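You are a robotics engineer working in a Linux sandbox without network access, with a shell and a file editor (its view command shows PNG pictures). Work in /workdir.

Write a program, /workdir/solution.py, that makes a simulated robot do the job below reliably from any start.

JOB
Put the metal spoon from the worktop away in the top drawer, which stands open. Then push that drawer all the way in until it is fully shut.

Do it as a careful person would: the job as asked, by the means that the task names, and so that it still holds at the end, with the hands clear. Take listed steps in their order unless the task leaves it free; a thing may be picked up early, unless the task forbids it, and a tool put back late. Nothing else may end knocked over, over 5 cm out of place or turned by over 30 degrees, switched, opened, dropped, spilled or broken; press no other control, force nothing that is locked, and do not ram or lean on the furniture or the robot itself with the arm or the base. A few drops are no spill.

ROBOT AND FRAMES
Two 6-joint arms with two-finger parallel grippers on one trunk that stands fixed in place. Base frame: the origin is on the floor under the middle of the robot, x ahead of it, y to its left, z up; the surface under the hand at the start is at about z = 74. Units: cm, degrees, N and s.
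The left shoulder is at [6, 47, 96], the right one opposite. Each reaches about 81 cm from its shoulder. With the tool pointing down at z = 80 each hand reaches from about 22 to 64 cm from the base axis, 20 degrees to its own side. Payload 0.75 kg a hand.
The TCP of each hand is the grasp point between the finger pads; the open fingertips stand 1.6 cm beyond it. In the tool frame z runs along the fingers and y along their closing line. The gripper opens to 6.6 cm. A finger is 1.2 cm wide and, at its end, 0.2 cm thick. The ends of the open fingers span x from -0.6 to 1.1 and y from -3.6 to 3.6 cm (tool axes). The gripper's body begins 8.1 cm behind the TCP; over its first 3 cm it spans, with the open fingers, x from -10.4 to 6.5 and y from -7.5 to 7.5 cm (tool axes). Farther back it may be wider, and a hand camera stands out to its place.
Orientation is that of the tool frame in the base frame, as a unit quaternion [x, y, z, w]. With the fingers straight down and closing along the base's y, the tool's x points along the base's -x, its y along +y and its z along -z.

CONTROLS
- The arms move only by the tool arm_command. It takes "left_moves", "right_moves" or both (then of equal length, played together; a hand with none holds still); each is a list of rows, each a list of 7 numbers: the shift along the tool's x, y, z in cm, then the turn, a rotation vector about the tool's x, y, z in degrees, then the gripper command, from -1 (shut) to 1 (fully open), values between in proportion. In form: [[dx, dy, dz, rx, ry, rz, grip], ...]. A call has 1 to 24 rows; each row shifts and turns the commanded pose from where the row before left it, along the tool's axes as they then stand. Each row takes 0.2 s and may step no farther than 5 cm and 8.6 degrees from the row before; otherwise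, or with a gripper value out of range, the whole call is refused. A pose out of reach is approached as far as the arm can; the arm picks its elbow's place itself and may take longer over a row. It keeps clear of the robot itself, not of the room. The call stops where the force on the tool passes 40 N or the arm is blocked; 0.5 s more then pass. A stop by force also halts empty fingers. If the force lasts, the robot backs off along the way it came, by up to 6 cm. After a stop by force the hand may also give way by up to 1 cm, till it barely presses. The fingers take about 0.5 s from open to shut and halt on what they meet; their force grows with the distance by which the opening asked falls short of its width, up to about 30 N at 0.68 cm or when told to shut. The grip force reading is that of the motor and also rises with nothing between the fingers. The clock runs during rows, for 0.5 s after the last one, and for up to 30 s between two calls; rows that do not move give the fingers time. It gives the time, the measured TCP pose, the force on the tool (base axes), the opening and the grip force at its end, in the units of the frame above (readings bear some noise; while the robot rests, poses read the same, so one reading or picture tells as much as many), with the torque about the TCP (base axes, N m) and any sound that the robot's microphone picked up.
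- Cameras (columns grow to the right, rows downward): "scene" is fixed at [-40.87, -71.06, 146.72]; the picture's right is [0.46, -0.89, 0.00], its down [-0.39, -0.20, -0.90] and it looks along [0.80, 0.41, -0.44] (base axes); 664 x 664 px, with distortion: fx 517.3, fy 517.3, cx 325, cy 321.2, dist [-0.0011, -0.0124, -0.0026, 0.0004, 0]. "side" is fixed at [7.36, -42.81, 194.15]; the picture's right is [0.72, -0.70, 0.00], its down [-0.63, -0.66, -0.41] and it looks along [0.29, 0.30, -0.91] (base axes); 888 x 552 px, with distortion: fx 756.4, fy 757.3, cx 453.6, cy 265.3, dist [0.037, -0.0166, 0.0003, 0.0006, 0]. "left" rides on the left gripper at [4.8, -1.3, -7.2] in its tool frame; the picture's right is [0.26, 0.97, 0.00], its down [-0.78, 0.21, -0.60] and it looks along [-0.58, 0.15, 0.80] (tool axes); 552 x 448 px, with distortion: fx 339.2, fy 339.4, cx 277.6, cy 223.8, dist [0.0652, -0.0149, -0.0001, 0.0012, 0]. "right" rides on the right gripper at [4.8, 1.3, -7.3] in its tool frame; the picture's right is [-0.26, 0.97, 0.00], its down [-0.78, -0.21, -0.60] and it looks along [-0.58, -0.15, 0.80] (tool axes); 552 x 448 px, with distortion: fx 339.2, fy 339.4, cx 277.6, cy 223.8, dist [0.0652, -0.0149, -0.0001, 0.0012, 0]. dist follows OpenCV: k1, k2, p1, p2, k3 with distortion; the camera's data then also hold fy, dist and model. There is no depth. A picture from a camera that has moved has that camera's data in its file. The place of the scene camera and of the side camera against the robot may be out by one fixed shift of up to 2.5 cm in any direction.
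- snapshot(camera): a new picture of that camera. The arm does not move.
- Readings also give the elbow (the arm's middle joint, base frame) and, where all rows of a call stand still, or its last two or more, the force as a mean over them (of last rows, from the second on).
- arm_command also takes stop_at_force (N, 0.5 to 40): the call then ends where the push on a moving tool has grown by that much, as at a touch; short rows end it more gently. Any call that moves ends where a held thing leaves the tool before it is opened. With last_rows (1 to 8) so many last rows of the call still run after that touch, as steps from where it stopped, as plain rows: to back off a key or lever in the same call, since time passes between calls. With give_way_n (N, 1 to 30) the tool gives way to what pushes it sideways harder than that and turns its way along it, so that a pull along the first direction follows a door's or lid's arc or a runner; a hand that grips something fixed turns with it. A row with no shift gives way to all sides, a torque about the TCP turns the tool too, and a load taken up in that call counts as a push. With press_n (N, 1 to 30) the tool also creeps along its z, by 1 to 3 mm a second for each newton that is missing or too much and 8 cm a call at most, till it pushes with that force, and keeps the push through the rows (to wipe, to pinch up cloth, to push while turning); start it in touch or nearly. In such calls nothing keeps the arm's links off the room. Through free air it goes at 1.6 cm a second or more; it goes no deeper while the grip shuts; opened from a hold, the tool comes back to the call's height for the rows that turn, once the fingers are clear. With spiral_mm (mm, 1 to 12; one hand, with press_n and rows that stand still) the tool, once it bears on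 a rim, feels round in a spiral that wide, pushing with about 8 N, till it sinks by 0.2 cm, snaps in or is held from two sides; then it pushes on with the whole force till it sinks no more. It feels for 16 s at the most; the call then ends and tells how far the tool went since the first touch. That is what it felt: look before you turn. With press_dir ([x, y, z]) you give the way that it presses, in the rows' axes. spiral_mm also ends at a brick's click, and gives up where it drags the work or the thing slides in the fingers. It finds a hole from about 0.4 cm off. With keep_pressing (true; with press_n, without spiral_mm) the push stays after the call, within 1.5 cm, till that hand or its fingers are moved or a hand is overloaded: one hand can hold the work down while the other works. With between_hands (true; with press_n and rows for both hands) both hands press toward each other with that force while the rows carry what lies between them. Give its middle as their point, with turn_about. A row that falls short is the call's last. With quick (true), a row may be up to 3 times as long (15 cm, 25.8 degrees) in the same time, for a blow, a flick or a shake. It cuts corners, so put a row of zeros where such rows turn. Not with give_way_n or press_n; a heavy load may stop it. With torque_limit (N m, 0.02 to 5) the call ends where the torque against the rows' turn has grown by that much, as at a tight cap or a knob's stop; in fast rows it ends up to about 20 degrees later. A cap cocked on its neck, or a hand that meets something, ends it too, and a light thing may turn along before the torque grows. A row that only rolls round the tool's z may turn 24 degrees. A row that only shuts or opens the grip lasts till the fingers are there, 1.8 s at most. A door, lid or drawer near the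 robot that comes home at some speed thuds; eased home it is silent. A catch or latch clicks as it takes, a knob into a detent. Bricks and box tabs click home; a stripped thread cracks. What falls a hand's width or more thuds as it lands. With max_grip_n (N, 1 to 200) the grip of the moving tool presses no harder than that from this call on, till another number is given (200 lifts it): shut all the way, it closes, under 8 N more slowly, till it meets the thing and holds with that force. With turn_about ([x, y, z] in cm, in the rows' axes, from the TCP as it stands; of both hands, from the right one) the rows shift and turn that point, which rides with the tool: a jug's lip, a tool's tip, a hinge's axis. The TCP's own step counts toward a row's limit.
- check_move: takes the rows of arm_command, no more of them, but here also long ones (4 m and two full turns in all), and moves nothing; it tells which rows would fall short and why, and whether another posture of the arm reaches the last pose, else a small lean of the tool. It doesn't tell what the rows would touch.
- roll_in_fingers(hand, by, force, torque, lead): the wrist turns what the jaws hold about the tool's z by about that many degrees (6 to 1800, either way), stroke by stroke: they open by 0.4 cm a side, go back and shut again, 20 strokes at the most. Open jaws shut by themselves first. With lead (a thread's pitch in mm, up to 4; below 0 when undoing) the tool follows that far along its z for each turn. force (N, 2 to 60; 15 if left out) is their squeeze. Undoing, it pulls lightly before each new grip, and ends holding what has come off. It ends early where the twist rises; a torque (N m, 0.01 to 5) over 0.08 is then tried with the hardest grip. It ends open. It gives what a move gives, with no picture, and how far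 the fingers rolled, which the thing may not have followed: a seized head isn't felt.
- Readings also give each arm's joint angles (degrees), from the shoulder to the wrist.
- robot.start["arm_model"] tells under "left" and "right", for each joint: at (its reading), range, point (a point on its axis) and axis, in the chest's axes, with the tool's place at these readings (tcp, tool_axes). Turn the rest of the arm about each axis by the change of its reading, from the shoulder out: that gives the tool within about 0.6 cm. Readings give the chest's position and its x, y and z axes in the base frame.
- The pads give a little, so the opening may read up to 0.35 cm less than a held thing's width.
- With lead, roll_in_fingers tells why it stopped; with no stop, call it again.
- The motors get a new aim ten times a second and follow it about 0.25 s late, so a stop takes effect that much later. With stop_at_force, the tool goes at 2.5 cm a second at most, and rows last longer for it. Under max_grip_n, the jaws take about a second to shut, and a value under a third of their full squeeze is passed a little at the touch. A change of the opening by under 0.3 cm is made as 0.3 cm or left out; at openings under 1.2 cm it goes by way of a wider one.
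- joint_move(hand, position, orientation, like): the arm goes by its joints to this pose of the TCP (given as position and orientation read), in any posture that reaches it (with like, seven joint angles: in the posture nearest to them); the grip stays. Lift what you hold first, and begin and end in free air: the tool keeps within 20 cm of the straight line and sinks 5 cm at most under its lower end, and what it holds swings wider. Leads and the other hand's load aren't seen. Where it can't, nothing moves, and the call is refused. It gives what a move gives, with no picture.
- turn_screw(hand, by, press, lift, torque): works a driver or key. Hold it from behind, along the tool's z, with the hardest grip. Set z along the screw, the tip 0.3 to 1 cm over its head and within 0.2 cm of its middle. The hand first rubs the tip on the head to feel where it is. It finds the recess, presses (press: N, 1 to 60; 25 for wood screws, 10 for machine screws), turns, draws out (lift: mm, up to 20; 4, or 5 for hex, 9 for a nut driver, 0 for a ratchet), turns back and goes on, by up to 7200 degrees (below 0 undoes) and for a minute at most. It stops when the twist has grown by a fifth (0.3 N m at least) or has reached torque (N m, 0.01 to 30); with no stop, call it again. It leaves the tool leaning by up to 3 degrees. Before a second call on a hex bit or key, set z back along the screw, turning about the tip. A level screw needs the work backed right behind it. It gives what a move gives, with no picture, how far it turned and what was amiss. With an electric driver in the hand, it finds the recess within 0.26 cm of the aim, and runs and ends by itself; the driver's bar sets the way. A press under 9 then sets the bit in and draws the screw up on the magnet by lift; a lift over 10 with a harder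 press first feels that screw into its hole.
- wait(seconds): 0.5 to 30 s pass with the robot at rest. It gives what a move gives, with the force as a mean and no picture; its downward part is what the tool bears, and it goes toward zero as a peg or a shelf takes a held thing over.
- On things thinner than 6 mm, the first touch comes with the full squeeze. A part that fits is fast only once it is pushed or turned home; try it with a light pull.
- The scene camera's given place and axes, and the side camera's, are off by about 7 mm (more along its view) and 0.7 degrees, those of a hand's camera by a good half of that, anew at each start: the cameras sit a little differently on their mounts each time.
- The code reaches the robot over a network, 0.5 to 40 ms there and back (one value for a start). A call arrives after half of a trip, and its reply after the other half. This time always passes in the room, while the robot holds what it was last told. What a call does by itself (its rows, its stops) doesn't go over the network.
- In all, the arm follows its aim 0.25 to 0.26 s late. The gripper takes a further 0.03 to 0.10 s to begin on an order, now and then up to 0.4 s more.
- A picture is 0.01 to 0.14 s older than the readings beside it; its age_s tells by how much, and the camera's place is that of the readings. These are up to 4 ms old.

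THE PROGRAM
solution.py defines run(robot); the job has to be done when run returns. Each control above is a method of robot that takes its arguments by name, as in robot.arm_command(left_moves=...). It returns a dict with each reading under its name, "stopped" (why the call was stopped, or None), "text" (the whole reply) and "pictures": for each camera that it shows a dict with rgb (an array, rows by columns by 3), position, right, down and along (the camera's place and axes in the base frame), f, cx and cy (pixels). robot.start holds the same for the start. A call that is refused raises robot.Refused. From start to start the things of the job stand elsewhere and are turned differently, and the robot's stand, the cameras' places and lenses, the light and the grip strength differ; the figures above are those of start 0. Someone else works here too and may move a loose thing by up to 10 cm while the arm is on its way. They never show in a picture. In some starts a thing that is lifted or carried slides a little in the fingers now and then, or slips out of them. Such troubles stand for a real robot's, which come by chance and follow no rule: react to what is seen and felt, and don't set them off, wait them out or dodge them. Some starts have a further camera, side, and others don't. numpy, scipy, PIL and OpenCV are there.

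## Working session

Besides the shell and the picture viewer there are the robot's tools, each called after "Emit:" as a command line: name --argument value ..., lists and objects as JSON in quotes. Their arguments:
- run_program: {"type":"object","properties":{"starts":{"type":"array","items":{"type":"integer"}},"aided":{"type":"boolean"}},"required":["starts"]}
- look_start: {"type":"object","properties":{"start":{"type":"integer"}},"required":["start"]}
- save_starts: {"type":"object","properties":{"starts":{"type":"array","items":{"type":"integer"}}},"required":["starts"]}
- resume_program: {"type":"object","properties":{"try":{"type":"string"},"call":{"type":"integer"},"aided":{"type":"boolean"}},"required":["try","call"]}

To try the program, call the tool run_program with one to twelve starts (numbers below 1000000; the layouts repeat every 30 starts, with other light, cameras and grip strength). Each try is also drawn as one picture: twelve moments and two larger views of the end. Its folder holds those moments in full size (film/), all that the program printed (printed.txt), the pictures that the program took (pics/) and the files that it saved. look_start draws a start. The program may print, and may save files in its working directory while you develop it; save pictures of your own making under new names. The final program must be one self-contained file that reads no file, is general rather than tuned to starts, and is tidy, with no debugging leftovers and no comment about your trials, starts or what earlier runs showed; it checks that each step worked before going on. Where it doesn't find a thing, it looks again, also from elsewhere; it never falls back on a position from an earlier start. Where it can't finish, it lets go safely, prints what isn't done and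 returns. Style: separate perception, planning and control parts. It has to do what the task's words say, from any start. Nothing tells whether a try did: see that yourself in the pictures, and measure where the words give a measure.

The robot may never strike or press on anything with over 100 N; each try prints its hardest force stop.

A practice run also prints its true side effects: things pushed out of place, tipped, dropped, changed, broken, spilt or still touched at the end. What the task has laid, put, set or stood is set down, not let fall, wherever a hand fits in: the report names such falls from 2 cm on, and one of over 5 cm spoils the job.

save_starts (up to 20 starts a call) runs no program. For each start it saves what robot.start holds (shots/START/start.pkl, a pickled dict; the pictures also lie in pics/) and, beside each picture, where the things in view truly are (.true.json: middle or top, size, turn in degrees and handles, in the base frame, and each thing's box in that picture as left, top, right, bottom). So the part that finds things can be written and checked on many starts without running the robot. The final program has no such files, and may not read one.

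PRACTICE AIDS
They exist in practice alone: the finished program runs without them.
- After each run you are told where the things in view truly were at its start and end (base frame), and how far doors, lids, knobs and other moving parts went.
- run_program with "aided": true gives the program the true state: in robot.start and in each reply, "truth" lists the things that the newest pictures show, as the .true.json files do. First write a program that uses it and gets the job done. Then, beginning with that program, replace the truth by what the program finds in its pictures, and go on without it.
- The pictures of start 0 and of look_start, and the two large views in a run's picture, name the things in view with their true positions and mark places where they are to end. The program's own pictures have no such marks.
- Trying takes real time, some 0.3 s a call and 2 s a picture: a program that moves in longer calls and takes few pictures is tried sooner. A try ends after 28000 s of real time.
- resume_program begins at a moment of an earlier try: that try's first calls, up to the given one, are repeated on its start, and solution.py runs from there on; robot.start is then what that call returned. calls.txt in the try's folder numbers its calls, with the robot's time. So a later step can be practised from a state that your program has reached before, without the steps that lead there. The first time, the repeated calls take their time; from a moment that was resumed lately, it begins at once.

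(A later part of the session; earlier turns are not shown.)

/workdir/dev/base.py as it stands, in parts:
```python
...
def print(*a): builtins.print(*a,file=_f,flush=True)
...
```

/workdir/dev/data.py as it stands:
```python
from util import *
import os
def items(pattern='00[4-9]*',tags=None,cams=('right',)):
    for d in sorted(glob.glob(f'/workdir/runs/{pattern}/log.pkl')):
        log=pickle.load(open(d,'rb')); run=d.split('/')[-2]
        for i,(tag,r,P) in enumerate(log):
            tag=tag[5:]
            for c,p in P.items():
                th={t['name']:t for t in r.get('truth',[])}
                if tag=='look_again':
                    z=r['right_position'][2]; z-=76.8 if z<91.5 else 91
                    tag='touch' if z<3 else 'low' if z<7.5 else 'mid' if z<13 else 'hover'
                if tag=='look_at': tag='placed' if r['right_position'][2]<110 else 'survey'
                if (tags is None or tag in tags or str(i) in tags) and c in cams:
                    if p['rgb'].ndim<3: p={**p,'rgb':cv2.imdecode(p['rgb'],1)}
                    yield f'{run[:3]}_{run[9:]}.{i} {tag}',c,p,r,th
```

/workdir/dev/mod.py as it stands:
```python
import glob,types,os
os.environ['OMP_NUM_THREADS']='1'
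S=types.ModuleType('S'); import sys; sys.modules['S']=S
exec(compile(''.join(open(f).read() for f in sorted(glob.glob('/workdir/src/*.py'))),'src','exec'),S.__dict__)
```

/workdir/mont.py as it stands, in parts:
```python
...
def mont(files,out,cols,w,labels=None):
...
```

```bash
cd /workdir && for s in 91 96 95 99; do echo; echo == $s; sed -n '/FORCED/,$p' runs/010_start$s/trace.txt | grep -v 'shut_drawer' | cut -c1-170 | head -42; done; for s in 92 93 97 98; do echo == $s; grep -A3 FORCED runs/010_start$s/trace.txt | cut -c1-170; done; grep -h find_unit runs/010*/trace.txt
```

```text
== 91
FORCED DROP
lay_in_drawer.carry.move     t=44.1 p=[47.67, -9.52, 98.57] h=45 ln=8 F=[5. 4. 7.] w=0.0 q7=-2 dr=32.0 sp=[46.7, -10.1, 77.6],45.0,14  heard: thud
    [9] handle_showing 0.75
lay_in_drawer.carry.move     t=46.3 p=[47.47, -9.57, 87.52] h=45 ln=0 F=[2. 4. 6.] w=0.0 q7=-3 dr=32.0 sp=[46.7, -10.1, 77.6],45.0,14 
    [10] handle_showing 0.98
lay_in_drawer.set_down.press t=48.5 p=[47.51, -9.59, 85.09] h=45 ln=0 F=[5. 5. 6.] w=0.0 q7=-3 dr=32.0 sp=[46.7, -10.1, 77.6],45.0,14 
lay_in_drawer.set_down.press t=50.7 p=[47.57, -9.51, 82.62] h=45 ln=0 F=[4. 5. 5.] w=0.0 q7=-3 dr=32.0 sp=[46.7, -10.1, 77.6],45.0,14 
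lay_in_drawer.set_down.press t=52.8 p=[47.5, -9.56, 80.22] h=45 ln=0 F=[-3. -2.  6.] w=0.0 q7=-3 dr=32.0 sp=[46.7, -10.1, 77.6],45.0,14 
lay_in_drawer.set_down.press t=54.9 p=[47.62, -9.47, 80.16] h=45 ln=1 F=[ 1.  2. 10.] w=0.0 q7=-3 dr=32.0 sp=[46.9, -10.1, 77.6],45.0,13 
lay_in_drawer.set_down       t=57.1 p=[46.66, -10.51, 80.02] h=45 ln=2 F=[18. 15. 12.] w=0.0 q7=-3 dr=32.0 sp=[46.5, -10.5, 77.6],45.0,11 
lay_in_drawer.set_down.press t=59.2 p=[46.66, -10.59, 79.98] h=45 ln=2 F=[12. 11. 12.] w=0.0 q7=-3 dr=32.0 sp=[46.5, -10.5, 77.6],45.0,7 
lay_in_drawer.set_down       t=61.3 p=[45.29, -11.93, 79.69] h=45 ln=2 F=[17. 15. 11.] w=0.0 q7=-3 dr=32.0 sp=[46.5, -10.7, 77.6],45.0,1 
lay_in_drawer.set_down.press t=63.5 p=[45.23, -11.97, 79.66] h=45 ln=2 F=[10.  9. 13.] w=0.0 q7=-3 dr=32.0 sp=[46.5, -10.7, 77.6],45.0,0 
lay_in_drawer.set_down       t=65.6 p=[47.81, -9.63, 79.66] h=45 ln=1 F=[-18. -16.  12.] w=0.0 q7=-3 dr=32.0 sp=[49.0, -8.4, 77.6],45.0,0 
lay_in_drawer.set_down.press t=67.7 p=[47.83, -9.59, 79.66] h=45 ln=1 F=[-17. -15.  12.] w=0.0 q7=-3 dr=32.0 sp=[49.1, -8.4, 77.6],45.0,1 
lay_in_drawer.set_down       t=69.9 p=[49.94, -7.57, 79.69] h=45 ln=1 F=[-22. -20.  12.] w=0.0 q7=-3 dr=32.0 sp=[51.2, -6.3, 77.6],45.0,0 
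lay_in_drawer.set_down.press t=72.0 p=[49.97, -7.52, 79.69] h=45 ln=1 F=[-21. -19.  12.] w=0.0 q7=-3 dr=32.0 sp=[51.2, -6.3, 77.6],45.0,1 
    [11] handle_showing 0.98
lay_in_drawer.set_down.ease  t=72.8 p=[49.97, -7.52, 79.69] h=45 ln=1 F=[10.  8. 11.] w=0.0 q7=-3 dr=32.0 sp=[51.2, -6.3, 77.6],45.0,1 
lay_in_drawer.set_down.set_opening t=74.6 p=[49.93, -7.53, 79.59] h=45 ln=1 F=[-8. -6. -1.] w=3.01 q7=-3 dr=32.0 sp=[51.4, -6.4, 77.7],45.0,17 
travel.rise.move             t=77.9 p=[50.01, -7.58, 96.89] h=45 ln=14 F=[-1. -2. -8.] w=3.01 q7=-3 dr=32.0 sp=[51.4, -6.4, 77.7],45.0,17 
look_at.travel.move          t=79.7 p=[38.93, -17.48, 104.58] h=42 ln=2 F=[15. 13.  5.] w=6.59 q7=-0 dr=32.0 sp=[51.4, -6.4, 77.7],45.0,17 
    [12] find_spoon [50.59 -6.97 76.8 ] 47 score=0.66

== 96
FORCED DROP
lay_in_drawer.carry.move     t=38.7 p=[48.99, -22.65, 100.51] h=45 ln=1 F=[5. 3. 0.] w=0.0 q7=-15 dr=32.0 sp=[44.4, -24.9, 81.1],56.0,156  heard: thud
    [10] handle_showing 0.90
lay_in_drawer.carry.move     t=42.6 p=[43.24, -12.7, 100.39] h=45 ln=1 F=[-16. -16.  -8.] w=0.0 q7=-3 dr=32.0 sp=[44.4, -24.9, 81.1],56.0,156 
    [11] handle_showing 0.81
lay_in_drawer.carry.move     t=45.0 p=[43.4, -12.35, 87.7] h=45 ln=0 F=[1. 0. 6.] w=0.0 q7=-2 dr=32.0 sp=[44.4, -24.9, 81.1],56.0,156 
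    [12] handle_showing 0.84
lay_in_drawer.set_down.press t=47.2 p=[43.39, -12.36, 85.18] h=45 ln=0 F=[4. 3. 6.] w=0.0 q7=-2 dr=32.0 sp=[44.4, -24.9, 81.1],56.0,156 
lay_in_drawer.set_down.press t=49.4 p=[43.38, -12.32, 82.77] h=45 ln=0 F=[3. 3. 5.] w=0.0 q7=-2 dr=32.0 sp=[44.4, -24.9, 81.1],56.0,156 
lay_in_drawer.set_down.press t=51.5 p=[43.41, -12.27, 80.4] h=45 ln=0 F=[5. 2. 5.] w=0.0 q7=-2 dr=32.0 sp=[44.4, -24.9, 81.1],56.0,156 
lay_in_drawer.set_down.press t=53.6 p=[43.43, -12.24, 78.36] h=45 ln=0 F=[ 1.  0. 12.] w=0.0 q7=-2 dr=32.0 sp=[44.4, -24.9, 81.1],56.0,156 
lay_in_drawer.set_down.press t=55.8 p=[43.43, -12.24, 78.37] h=45 ln=0 F=[-1. -1. 10.] w=0.0 q7=-2 dr=32.0 sp=[44.4, -24.9, 81.1],56.0,156 
    [13] handle_showing 0.88
lay_in_drawer.set_down.ease  t=56.6 p=[43.43, -12.24, 78.37] h=45 ln=1 F=[9. 9. 7.] w=0.0 q7=-2 dr=32.0 sp=[44.4, -24.9, 81.1],56.0,156 
lay_in_drawer.set_down.set_opening t=58.8 p=[43.58, -12.4, 78.42] h=45 ln=1 F=[5. 4. 0.] w=2.99 q7=-2 dr=32.15 sp=[44.3, -24.8, 81.1],56.0,156 
travel.rise.move             t=62.3 p=[43.42, -12.29, 98.28] h=45 ln=2 F=[-2. -2. -8.] w=3.01 q7=-2 dr=32.15 sp=[44.3, -24.8, 81.1],56.0,156 
look_at.travel.move          t=63.9 p=[34.74, -20.59, 104.41] h=43 ln=1 F=[12. 12.  5.] w=6.59 q7=-1 dr=32.15 sp=[44.3, -24.8, 81.1],56.0,156 
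    [14] find_spoon [ 45.26 -25.7   76.8 ] 72 score=0.60

== 95
FORCED DROP
lay_in_drawer.carry.move     t=41.5 p=[54.45, -35.16, 100.11] h=35 ln=1 F=[-8. -2. -7.] w=0.0 q7=-21 dr=32.0 sp=[53.3, -35.9, 91.9],35.0,14 
    [14] handle_showing 0.97
lay_in_drawer.carry.move     t=44.9 p=[43.52, -12.7, 100.03] h=45 ln=1 F=[-18. -17.  -8.] w=0.0 q7=-2 dr=32.0 sp=[53.3, -35.9, 91.9],35.0,14 
    [15] handle_showing 0.86
lay_in_drawer.carry.move     t=47.3 p=[43.91, -12.09, 88.09] h=45 ln=1 F=[3. 3. 6.] w=0.0 q7=-2 dr=32.0 sp=[53.3, -35.9, 91.9],35.0,14 
    [16] handle_showing 0.89
lay_in_drawer.set_down.press t=49.5 p=[43.91, -12.13, 85.59] h=45 ln=1 F=[3. 3. 6.] w=0.0 q7=-2 dr=32.0 sp=[53.3, -35.9, 91.9],35.0,14 
lay_in_drawer.set_down.press t=51.6 p=[43.93, -12.15, 83.16] h=45 ln=1 F=[2. 3. 6.] w=0.0 q7=-2 dr=32.0 sp=[53.3, -35.9, 91.9],35.0,14 
lay_in_drawer.set_down.press t=53.8 p=[43.99, -12.11, 80.74] h=45 ln=1 F=[2. 3. 5.] w=0.0 q7=-2 dr=32.0 sp=[53.3, -35.9, 91.9],35.0,14 
lay_in_drawer.set_down.press t=55.9 p=[43.96, -12.16, 78.27] h=45 ln=1 F=[3. 4. 5.] w=0.0 q7=-2 dr=32.0 sp=[53.3, -35.9, 91.9],35.0,14 
lay_in_drawer.set_down.press t=58.0 p=[43.97, -12.17, 78.19] h=45 ln=1 F=[-2. -2. 10.] w=0.0 q7=-2 dr=32.0 sp=[53.3, -35.9, 91.9],35.0,14 
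    [17] handle_showing 0.94
lay_in_drawer.set_down.ease  t=58.8 p=[43.96, -12.17, 78.19] h=45 ln=1 F=[5. 5. 6.] w=0.0 q7=-2 dr=32.0 sp=[53.3, -35.9, 91.9],35.0,14 
lay_in_drawer.set_down.set_opening t=60.1 p=[43.53, -11.71, 78.25] h=46 ln=1 F=[4. 8. 6.] w=2.94 q7=-3 dr=31.61 sp=[53.3, -35.9, 91.9],35.0,14 
travel.rise.move             t=63.6 p=[43.73, -12.15, 98.09] h=45 ln=3 F=[-2. -3. -8.] w=3.0 q7=-3 dr=31.61 sp=[53.3, -35.9, 91.9],35.0,14 
look_at.travel.move          t=65.1 p=[35.01, -19.94, 104.62] h=43 ln=1 F=[13. 11.  7.] w=6.59 q7=0 dr=31.61 sp=[53.3, -35.9, 91.9],35.0,14 
    [18] find_spoon None
    [19] find_spoon [ 53.58 -36.57  91.  ] 37 score=0.59
approach.travel.move         t=68.9 p=[46.38, -41.47, 109.33] h=37 ln=2 F=[-17.  -1. -10.] w=6.59 q7=-30 dr=31.61 sp=[53.3, -35.9, 91.9],35.0,14 
    [20] find_spoon [ 52.21 -36.8   91.  ] 38 score=0.60
pick_up.approach.move        t=71.4 p=[49.39, -39.51, 101.85] h=38 ln=1 F=[3. 0. 6.] w=6.59 q7=-28 dr=31.61 sp=[53.3, -35.9, 91.9],35.0,14 
    [21] find_spoon [ 52.32 -36.78  91.  ] 37 score=0.65
pick_up.approach.move        t=73.8 p=[51.77, -37.14, 95.87] h=37 ln=1 F=[-18.  -5.  -2.] w=4.3 q7=-25 dr=31.61 sp=[53.3, -35.9, 91.9],35.0,14 
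    [22] find_spoon [ 53.3  -36.21  91.  ] 37 score=0.57
pick_up.approach.move        t=75.4 p=[53.59, -36.02, 96.35] h=37 ln=0 F=[-20.  -5.  -6.] w=4.3 q7=-24 dr=31.61 sp=[53.3, -35.9, 91.9],35.0,14 
    [23] find_spoon [ 53.69 -36.17  91.  ] 37 score=0.51
pick_up.press                t=78.2 p=[53.84, -35.9, 94.39] h=37 ln=1 F=[4. 0. 7.] w=4.3 q7=-24 dr=31.61 sp=[53.3, -35.9, 91.9],35.0,14 
pick_up.press                t=80.3 p=[53.98, -35.91, 92.59] h=37 ln=1 F=[11.  2. 16.] w=4.26 q7=-24 dr=31.61 sp=[53.3, -35.9, 91.9],35.0,14 
pick_up.press                t=82.4 p=[53.99, -35.91, 92.59] h=36 ln=1 F=[10.  1. 17.] w=4.28 q7=-23 dr=31.61 sp=[53.3, -35.9, 91.9],35.0,14 
    [24] find_spoon [ 53.97 -35.94  91.  ] 39 score=0.45
pick_up.ease                 t=84.0 p=[53.97, -35.9, 92.59] h=36 ln=1 F=[-4. -1.  7.] w=4.3 q7=-23 dr=31.61 sp=[53.3, -35.9, 91.9],35.0,14 
pick_up.set_opening          t=85.3 p=[54.06, -36.11, 92.62] h=36 ln=1 F=[9. 0. 9.] w=0.42 q7=-23 dr=31.61 sp=[53.5, -36.1, 91.9],35.0,11 
pick_up.carry.move           t=87.0 p=[53.95, -35.8, 99.21] h=37 ln=2 F=[-18.  -4.  -8.] w=0.11 q7=-24 dr=31.61 sp=[54.0, -36.1, 99.1],21.0,94 
    [25] handle_showing 0.89
lay_in_drawer.carry.move     t=90.4 p=[43.57, -12.9, 99.98] h=45 ln=1 F=[-17. -17.  -8.] w=0.13 q7=-3 dr=31.61 sp=[43.7, -12.7, 99.8],24.0,97 
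    [26] handle_showing 0.94
lay_in_drawer.carry.move     t=92.8 p=[44.02, -12.15, 87.66] h=45 ln=1 F=[2. 3. 5.] w=0.13 q7=-2 dr=31.61 sp=[44.1, -11.9, 87.5],26.0,95 
    [27] handle_showing 0.95
lay_in_drawer.set_down.press t=95.0 p=[44.04, -12.14, 85.43] h=45 ln=1 F=[4. 4. 7.] w=0.13 q7=-2 dr=31.61 sp=[44.2, -11.8, 85.3],25.0,96 
lay_in_drawer.set_down.press t=97.1 p=[44.01, -12.11, 85.13] h=45 ln=1 F=[2. 3. 9.] w=0.13 q7=-2 dr=31.6 sp=[44.1, -11.8, 85.0],26.0,96 
lay_in_drawer.set_down.press t=99.2 p=[44.03, -12.08, 84.92] h=45 ln=1 F=[3. 2. 8.] w=0.13 q7=-2 dr=31.6 sp=[44.1, -11.8, 84.8],26.0,97 

== 99
FORCED DROP
lay_in_drawer.carry.move     t=46.2 p=[55.18, -32.04, 101.44] h=68 ln=5 F=[-17.  -6.  -6.] w=0.0 q7=-51 dr=32.0 sp=[54.0, -33.4, 91.9],71.0,14 
    [13] handle_showing 0.97
lay_in_drawer.carry.move     t=49.8 p=[47.68, -8.88, 99.28] h=46 ln=10 F=[-20. -18.  -8.] w=0.0 q7=-3 dr=32.0 sp=[54.0, -33.4, 91.9],71.0,14 
    [14] handle_showing 0.98
lay_in_drawer.carry.move     t=52.3 p=[47.44, -8.76, 87.45] h=45 ln=0 F=[-14. -13.   0.] w=0.0 q7=-2 dr=32.0 sp=[54.0, -33.4, 91.9],71.0,14 
    [15] handle_showing 0.97
lay_in_drawer.set_down.press t=54.5 p=[47.62, -8.58, 85.23] h=45 ln=0 F=[4. 4. 5.] w=0.0 q7=-2 dr=32.0 sp=[54.0, -33.4, 91.9],71.0,14 
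lay_in_drawer.set_down.press t=56.6 p=[47.61, -8.59, 82.8] h=45 ln=0 F=[-3. -2.  4.] w=0.0 q7=-2 dr=32.0 sp=[54.0, -33.4, 91.9],71.0,14 
lay_in_drawer.set_down.press t=58.7 p=[47.68, -8.5, 80.42] h=45 ln=1 F=[4. 3. 5.] w=0.0 q7=-2 dr=32.0 sp=[54.0, -33.4, 91.9],71.0,14 
lay_in_drawer.set_down.press t=60.9 p=[47.69, -8.51, 78.33] h=45 ln=1 F=[-3. -4. 10.] w=0.0 q7=-2 dr=32.0 sp=[54.0, -33.4, 91.9],71.0,14 
lay_in_drawer.set_down.press t=63.0 p=[47.7, -8.51, 78.32] h=45 ln=1 F=[-2. -2. 10.] w=0.0 q7=-2 dr=32.0 sp=[54.0, -33.4, 91.9],71.0,14 
    [16] handle_showing 0.96
lay_in_drawer.set_down.ease  t=63.8 p=[47.69, -8.51, 78.33] h=45 ln=1 F=[-7. -8.  5.] w=0.0 q7=-2 dr=32.0 sp=[54.0, -33.4, 91.9],71.0,14 
lay_in_drawer.set_down.set_opening t=65.5 p=[47.75, -8.64, 78.36] h=45 ln=0 F=[-7. -7. -1.] w=3.0 q7=-2 dr=32.09 sp=[54.0, -33.4, 91.9],71.0,14 
travel.rise.move             t=69.1 p=[47.55, -8.67, 97.57] h=45 ln=9 F=[-0.  0. -8.] w=3.0 q7=-2 dr=32.09 sp=[54.0, -33.4, 91.9],71.0,14 
look_at.travel.move          t=70.6 p=[38.57, -17.02, 104.7] h=43 ln=2 F=[14. 13.  4.] w=6.59 q7=-0 dr=32.09 sp=[54.0, -33.4, 91.9],71.0,14 
    [17] find_spoon None
    [18] find_spoon [ 54.83 -33.35  91.  ] 73 score=0.67
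approach.travel.move         t=74.6 p=[51.89, -41.37, 109.83] h=72 ln=1 F=[-20.  -2. -13.] w=6.59 q7=-65 dr=32.09 sp=[54.0, -33.4, 91.9],71.0,14 
    [19] find_spoon [ 54.07 -33.02  91.  ] 72 score=0.77
pick_up.approach.move        t=77.2 p=[52.8, -37.05, 101.53] h=73 ln=0 F=[ 3. -0.  7.] w=6.59 q7=-61 dr=32.09 sp=[54.0, -33.4, 91.9],71.0,14 
    [20] find_spoon [ 54.   -33.22  91.  ] 73 score=0.78
pick_up.approach.move        t=79.6 p=[54.13, -33.18, 96.37] h=73 ln=0 F=[4. 0. 6.] w=4.29 q7=-57 dr=32.09 sp=[54.0, -33.4, 91.9],71.0,14 
    [21] find_spoon [ 54.4  -32.99  91.  ] 72 score=0.65
pick_up.press                t=82.3 p=[54.21, -33.14, 93.91] h=73 ln=0 F=[ 3. -0.  6.] w=4.29 q7=-57 dr=32.09 sp=[54.0, -33.4, 91.9],71.0,14 
pick_up.press                t=84.4 p=[54.19, -33.15, 92.64] h=73 ln=0 F=[ 1. -1. 10.] w=4.31 q7=-57 dr=32.09 sp=[54.0, -33.4, 91.9],71.0,14 
pick_up.press                t=86.5 p=[54.19, -33.16, 92.65] h=73 ln=0 F=[ 0. -0. 14.] w=4.31 q7=-57 dr=32.09 sp=[54.0, -33.4, 91.9],71.0,14 
    [22] find_spoon [ 54.54 -33.04  91.  ] 72 score=0.55
pick_up.ease                 t=88.1 p=[54.17, -33.15, 92.65] h=73 ln=0 F=[-2. -1.  6.] w=4.29 q7=-57 dr=32.09 sp=[54.0, -33.4, 91.9],71.0,14 
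pick_up.set_opening          t=89.4 p=[54.03, -33.07, 92.57] h=73 ln=0 F=[ 8.  2. 13.] w=0.44 q7=-57 dr=32.09 sp=[54.0, -33.3, 91.9],71.0,14 
pick_up.carry.move           t=91.1 p=[54.09, -33.06, 98.45] h=73 ln=2 F=[-7. -3. -8.] w=0.63 q7=-57 dr=32.09 sp=[53.9, -33.5, 98.1],65.0,51 
lay_in_drawer.carry.move     t=95.0 p=[47.46, -8.88, 100.75] h=46 ln=11 F=[-20. -18.  -9.] w=0.42 q7=-3 dr=32.09 sp=[47.2, -9.0, 100.4],40.0,41 
lay_in_drawer.carry.move     t=97.6 p=[47.51, -8.62, 87.31] h=45 ln=0 F=[-20. -18.  -2.] w=0.42 q7=-2 dr=32.09 sp=[47.2, -8.7, 87.0],40.0,50 
lay_in_drawer.set_down.press t=99.7 p=[47.73, -8.4, 85.27] h=45 ln=1 F=[3. 2. 6.] w=0.42 q7=-2 dr=32.09 sp=[47.4, -8.5, 85.0],40.0,50 
lay_in_drawer.set_down.press t=101.8 p=[47.81, -8.31, 83.65] h=45 ln=1 F=[3. 2. 8.] w=0.42 q7=-2 dr=32.09 sp=[47.5, -8.4, 83.3],40.0,48 
lay_in_drawer.set_down.press t=104.0 p=[47.79, -8.32, 83.38] h=45 ln=1 F=[-3. -2.  8.] w=0.4 q7=-2 dr=32.09 sp=[47.5, -8.4, 83.0],40.0,46 
lay_in_drawer.set_down.press t=106.1 p=[47.8, -8.31, 82.96] h=45 ln=1 F=[3. 4. 8.] w=0.4 q7=-2 dr=32.08 sp=[47.5, -8.4, 82.6],40.0,44 
lay_in_drawer.set_down.press t=108.2 p=[47.83, -8.3, 82.51] h=45 ln=1 F=[3. 2. 8.] w=0.38 q7=-2 dr=32.08 sp=[47.5, -8.4, 82.1],40.0,42 
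lay_in_drawer.set_down.press t=110.3 p=[47.79, -8.24, 82.06] h=45 ln=1 F=[3. 4. 7.] w=0.34 q7=-2 dr=32.08 sp=[47.5, -8.4, 81.6],39.0,43 
lay_in_drawer.set_down.press t=112.5 p=[47.81, -8.21, 81.13] h=45 ln=1 F=[ 4.  2. 10.] w=0.0 q7=-2 dr=32.08 sp=[47.8, -8.4, 81.3],33.0,95 
lay_in_drawer.set_down.press t=114.6 p=[47.83, -8.24, 80.94] h=45 ln=1 F=[-1.  0.  9.] w=0.0 q7=-2 dr=32.08 sp=[47.8, -8.4, 81.1],33.0,97 
== 92
FORCED DROP
lay_in_drawer.carry.move     t=31.7 p=[47.04, -39.72, 101.24] h=85 ln=1 F=[-8. -1. -0.] w=0.0 q7=-74 dr=32.0 sp=[45.7, -43.9, 91.9],79.0,14 
    [10] handle_showing 0.86
lay_in_drawer.carry.move     t=35.7 p=[43.84, -12.59, 99.43] h=45 ln=0 F=[-17. -16.  -7.] w=0.0 q7=-2 dr=32.0 sp=[45.7, -43.9, 91.9],79.0,14 
== 93
FORCED DROP
lay_in_drawer.carry.move     t=57.1 p=[52.41, -31.99, 102.08] h=18 ln=2 F=[-16.  -6.  -7.] w=0.0 q7=0 dr=32.0 sp=[51.4, -32.3, 91.9],27.0,0 
    [14] handle_showing 0.98
lay_in_drawer.carry.move     t=60.9 p=[43.89, -12.59, 99.51] h=45 ln=0 F=[-19. -18.  -7.] w=0.0 q7=-3 dr=32.0 sp=[51.4, -32.3, 91.9],27.0,0 
== 97
FORCED DROP
lay_in_drawer.carry.move     t=50.4 p=[51.67, -34.5, 101.64] h=66 ln=1 F=[-8. -2. -1.] w=0.0 q7=-51 dr=32.0 sp=[51.6, -35.1, 91.9],62.0,14  heard: thud
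    [14] handle_showing 0.98
lay_in_drawer.carry.move     t=54.0 p=[44.14, -12.36, 99.58] h=45 ln=0 F=[-21. -18.  -9.] w=0.0 q7=-3 dr=32.0 sp=[51.6, -35.1, 91.9],62.0,14 
== 98
FORCED DROP
lay_in_drawer.carry.move     t=44.3 p=[51.08, -26.07, 100.91] h=45 ln=1 F=[ 5.  2. -2.] w=0.0 q7=-20 dr=32.0 sp=[51.5, -25.6, 91.9],47.0,0  heard: thud
    [13] handle_showing 0.97
lay_in_drawer.carry.move     t=47.7 p=[43.66, -12.33, 100.59] h=45 ln=1 F=[-19. -19. -10.] w=0.0 q7=-2 dr=32.0 sp=[51.5, -25.6, 91.9],47.0,0 
    [3] find_unit [ 58.75 -16.17   0.  ] -44.5 32.0 support=1555 ratio=0.77
    [3] find_unit [ 62.72 -13.61   0.  ] -45.2 32.5 support=1652 ratio=0.79
    [3] find_unit [ 58.38 -15.9    0.  ] -45.1 31.5 support=1298 ratio=0.79
    [3] find_unit [ 58.98 -16.53   0.  ] -45.3 32.5 support=1346 ratio=0.78
    [3] find_unit [ 58.37 -15.94   0.  ] -44.7 32.0 support=1696 ratio=0.81
    [3] find_unit [ 58.73 -16.25   0.  ] -44.9 32.0 support=1604 ratio=0.77
    [3] find_unit [ 58.29 -16.26   0.  ] -45.0 32.0 support=1318 ratio=0.77
    [3] find_unit [ 59.17 -15.89   0.  ] -44.6 32.0 support=1636 ratio=0.87
    [3] find_unit [ 58.75 -16.31   0.  ] -45.3 32.5 support=1252 ratio=0.83
    [3] find_unit [ 62.36 -12.24   0.  ] -44.7 31.5 support=1488 ratio=0.79
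```

```bash
cd /workdir/dev && python - <<'E'
from data import *
ims=[];lab=[]
for name,c,p,r,th in items('010_start9[1-9]',['placed'],('right',)):
    ims.append(p['rgb'][...,::-1].copy()); lab.append(name[4:])
mont(ims,'/workdir/v/a.png',4,470,lab)
E
```

```text
(no output)
```

View /workdir/v/a.png

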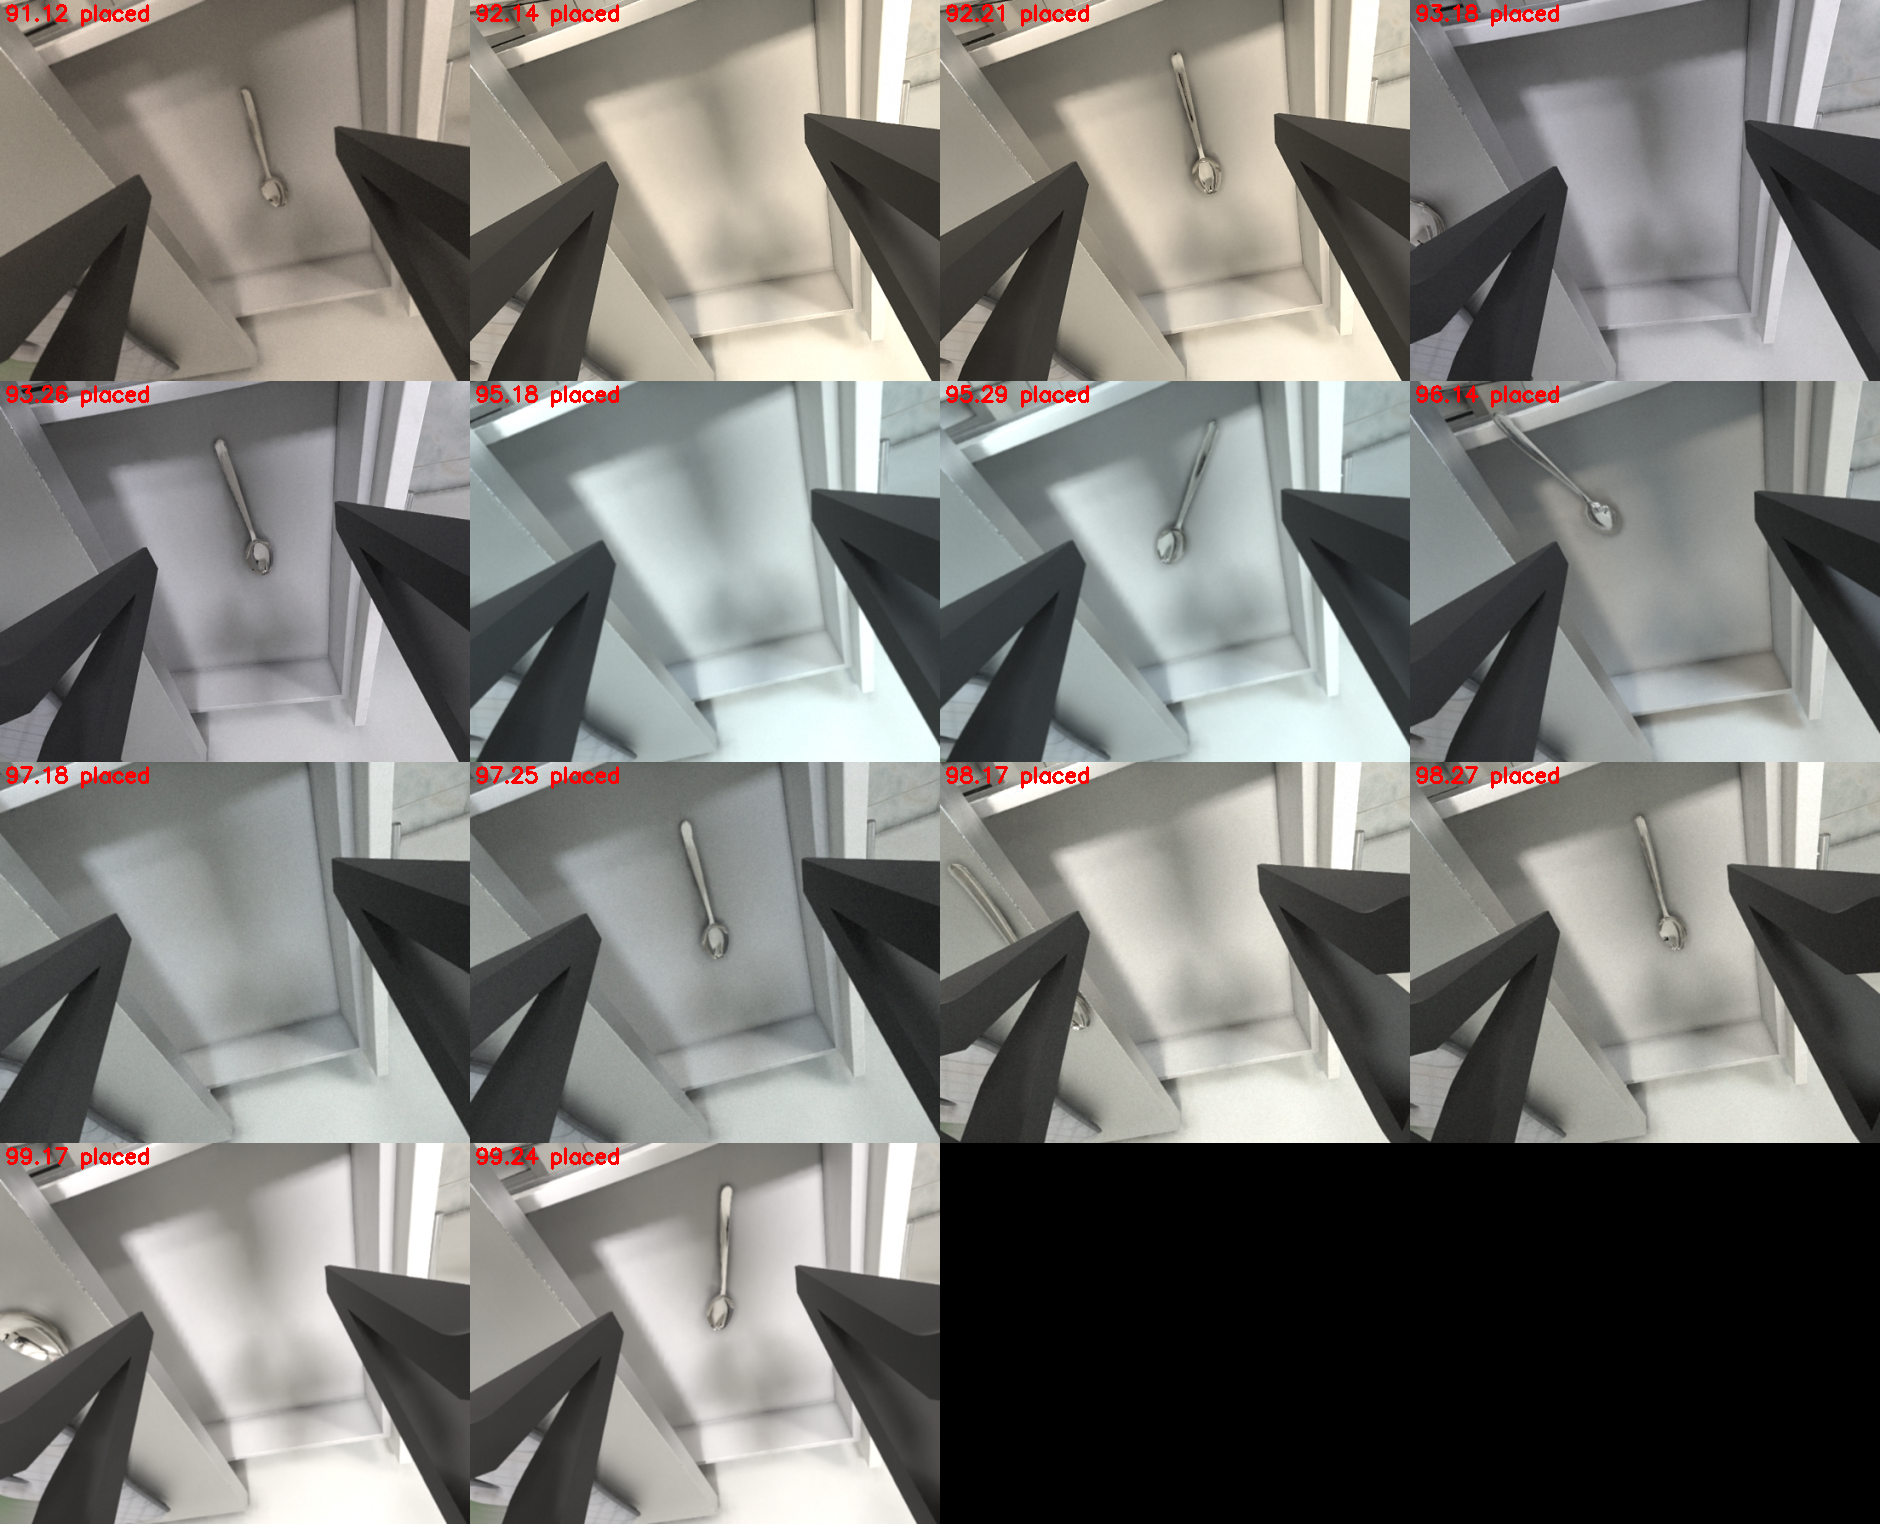

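```bash
cd /workdir/dev && cat t14.py | head -30; python - <<'E'
from data import *
ims=[];lab=[]
for name,c,p,r,th in items('010_start9[1-9]',['check_grip'],('right',)):
    g=np.array(th['spoon']['centre']); d=np.linalg.norm(g-r['right_position'])
    ims.append(p['rgb'][:260,100:460,::-1].copy()); lab.append(f"{name[4:].split()[0]} {'HELD' if d<2.5 else 'empty'} w={r['right_gripper_width']}")
print(len(ims))
mont(ims,'/workdir/v/a.png',6,320,lab)
E
```

```text
from data import *
from mod import S
from scipy.spatial.transform import Rotation
res={}
for name,c,p,r,th in items('00[4-6]*',tags=['closed','held','survey','shut','placed','hover']):
    s=S.handle_showing(S.View(c,p,r),np.array(r['right_position']),Rotation.from_quat(r['right_orientation']).as_matrix())
    res.setdefault(name.split()[1],[]).append(s)
for k,v in res.items(): print(k,np.sort(v))
37
```

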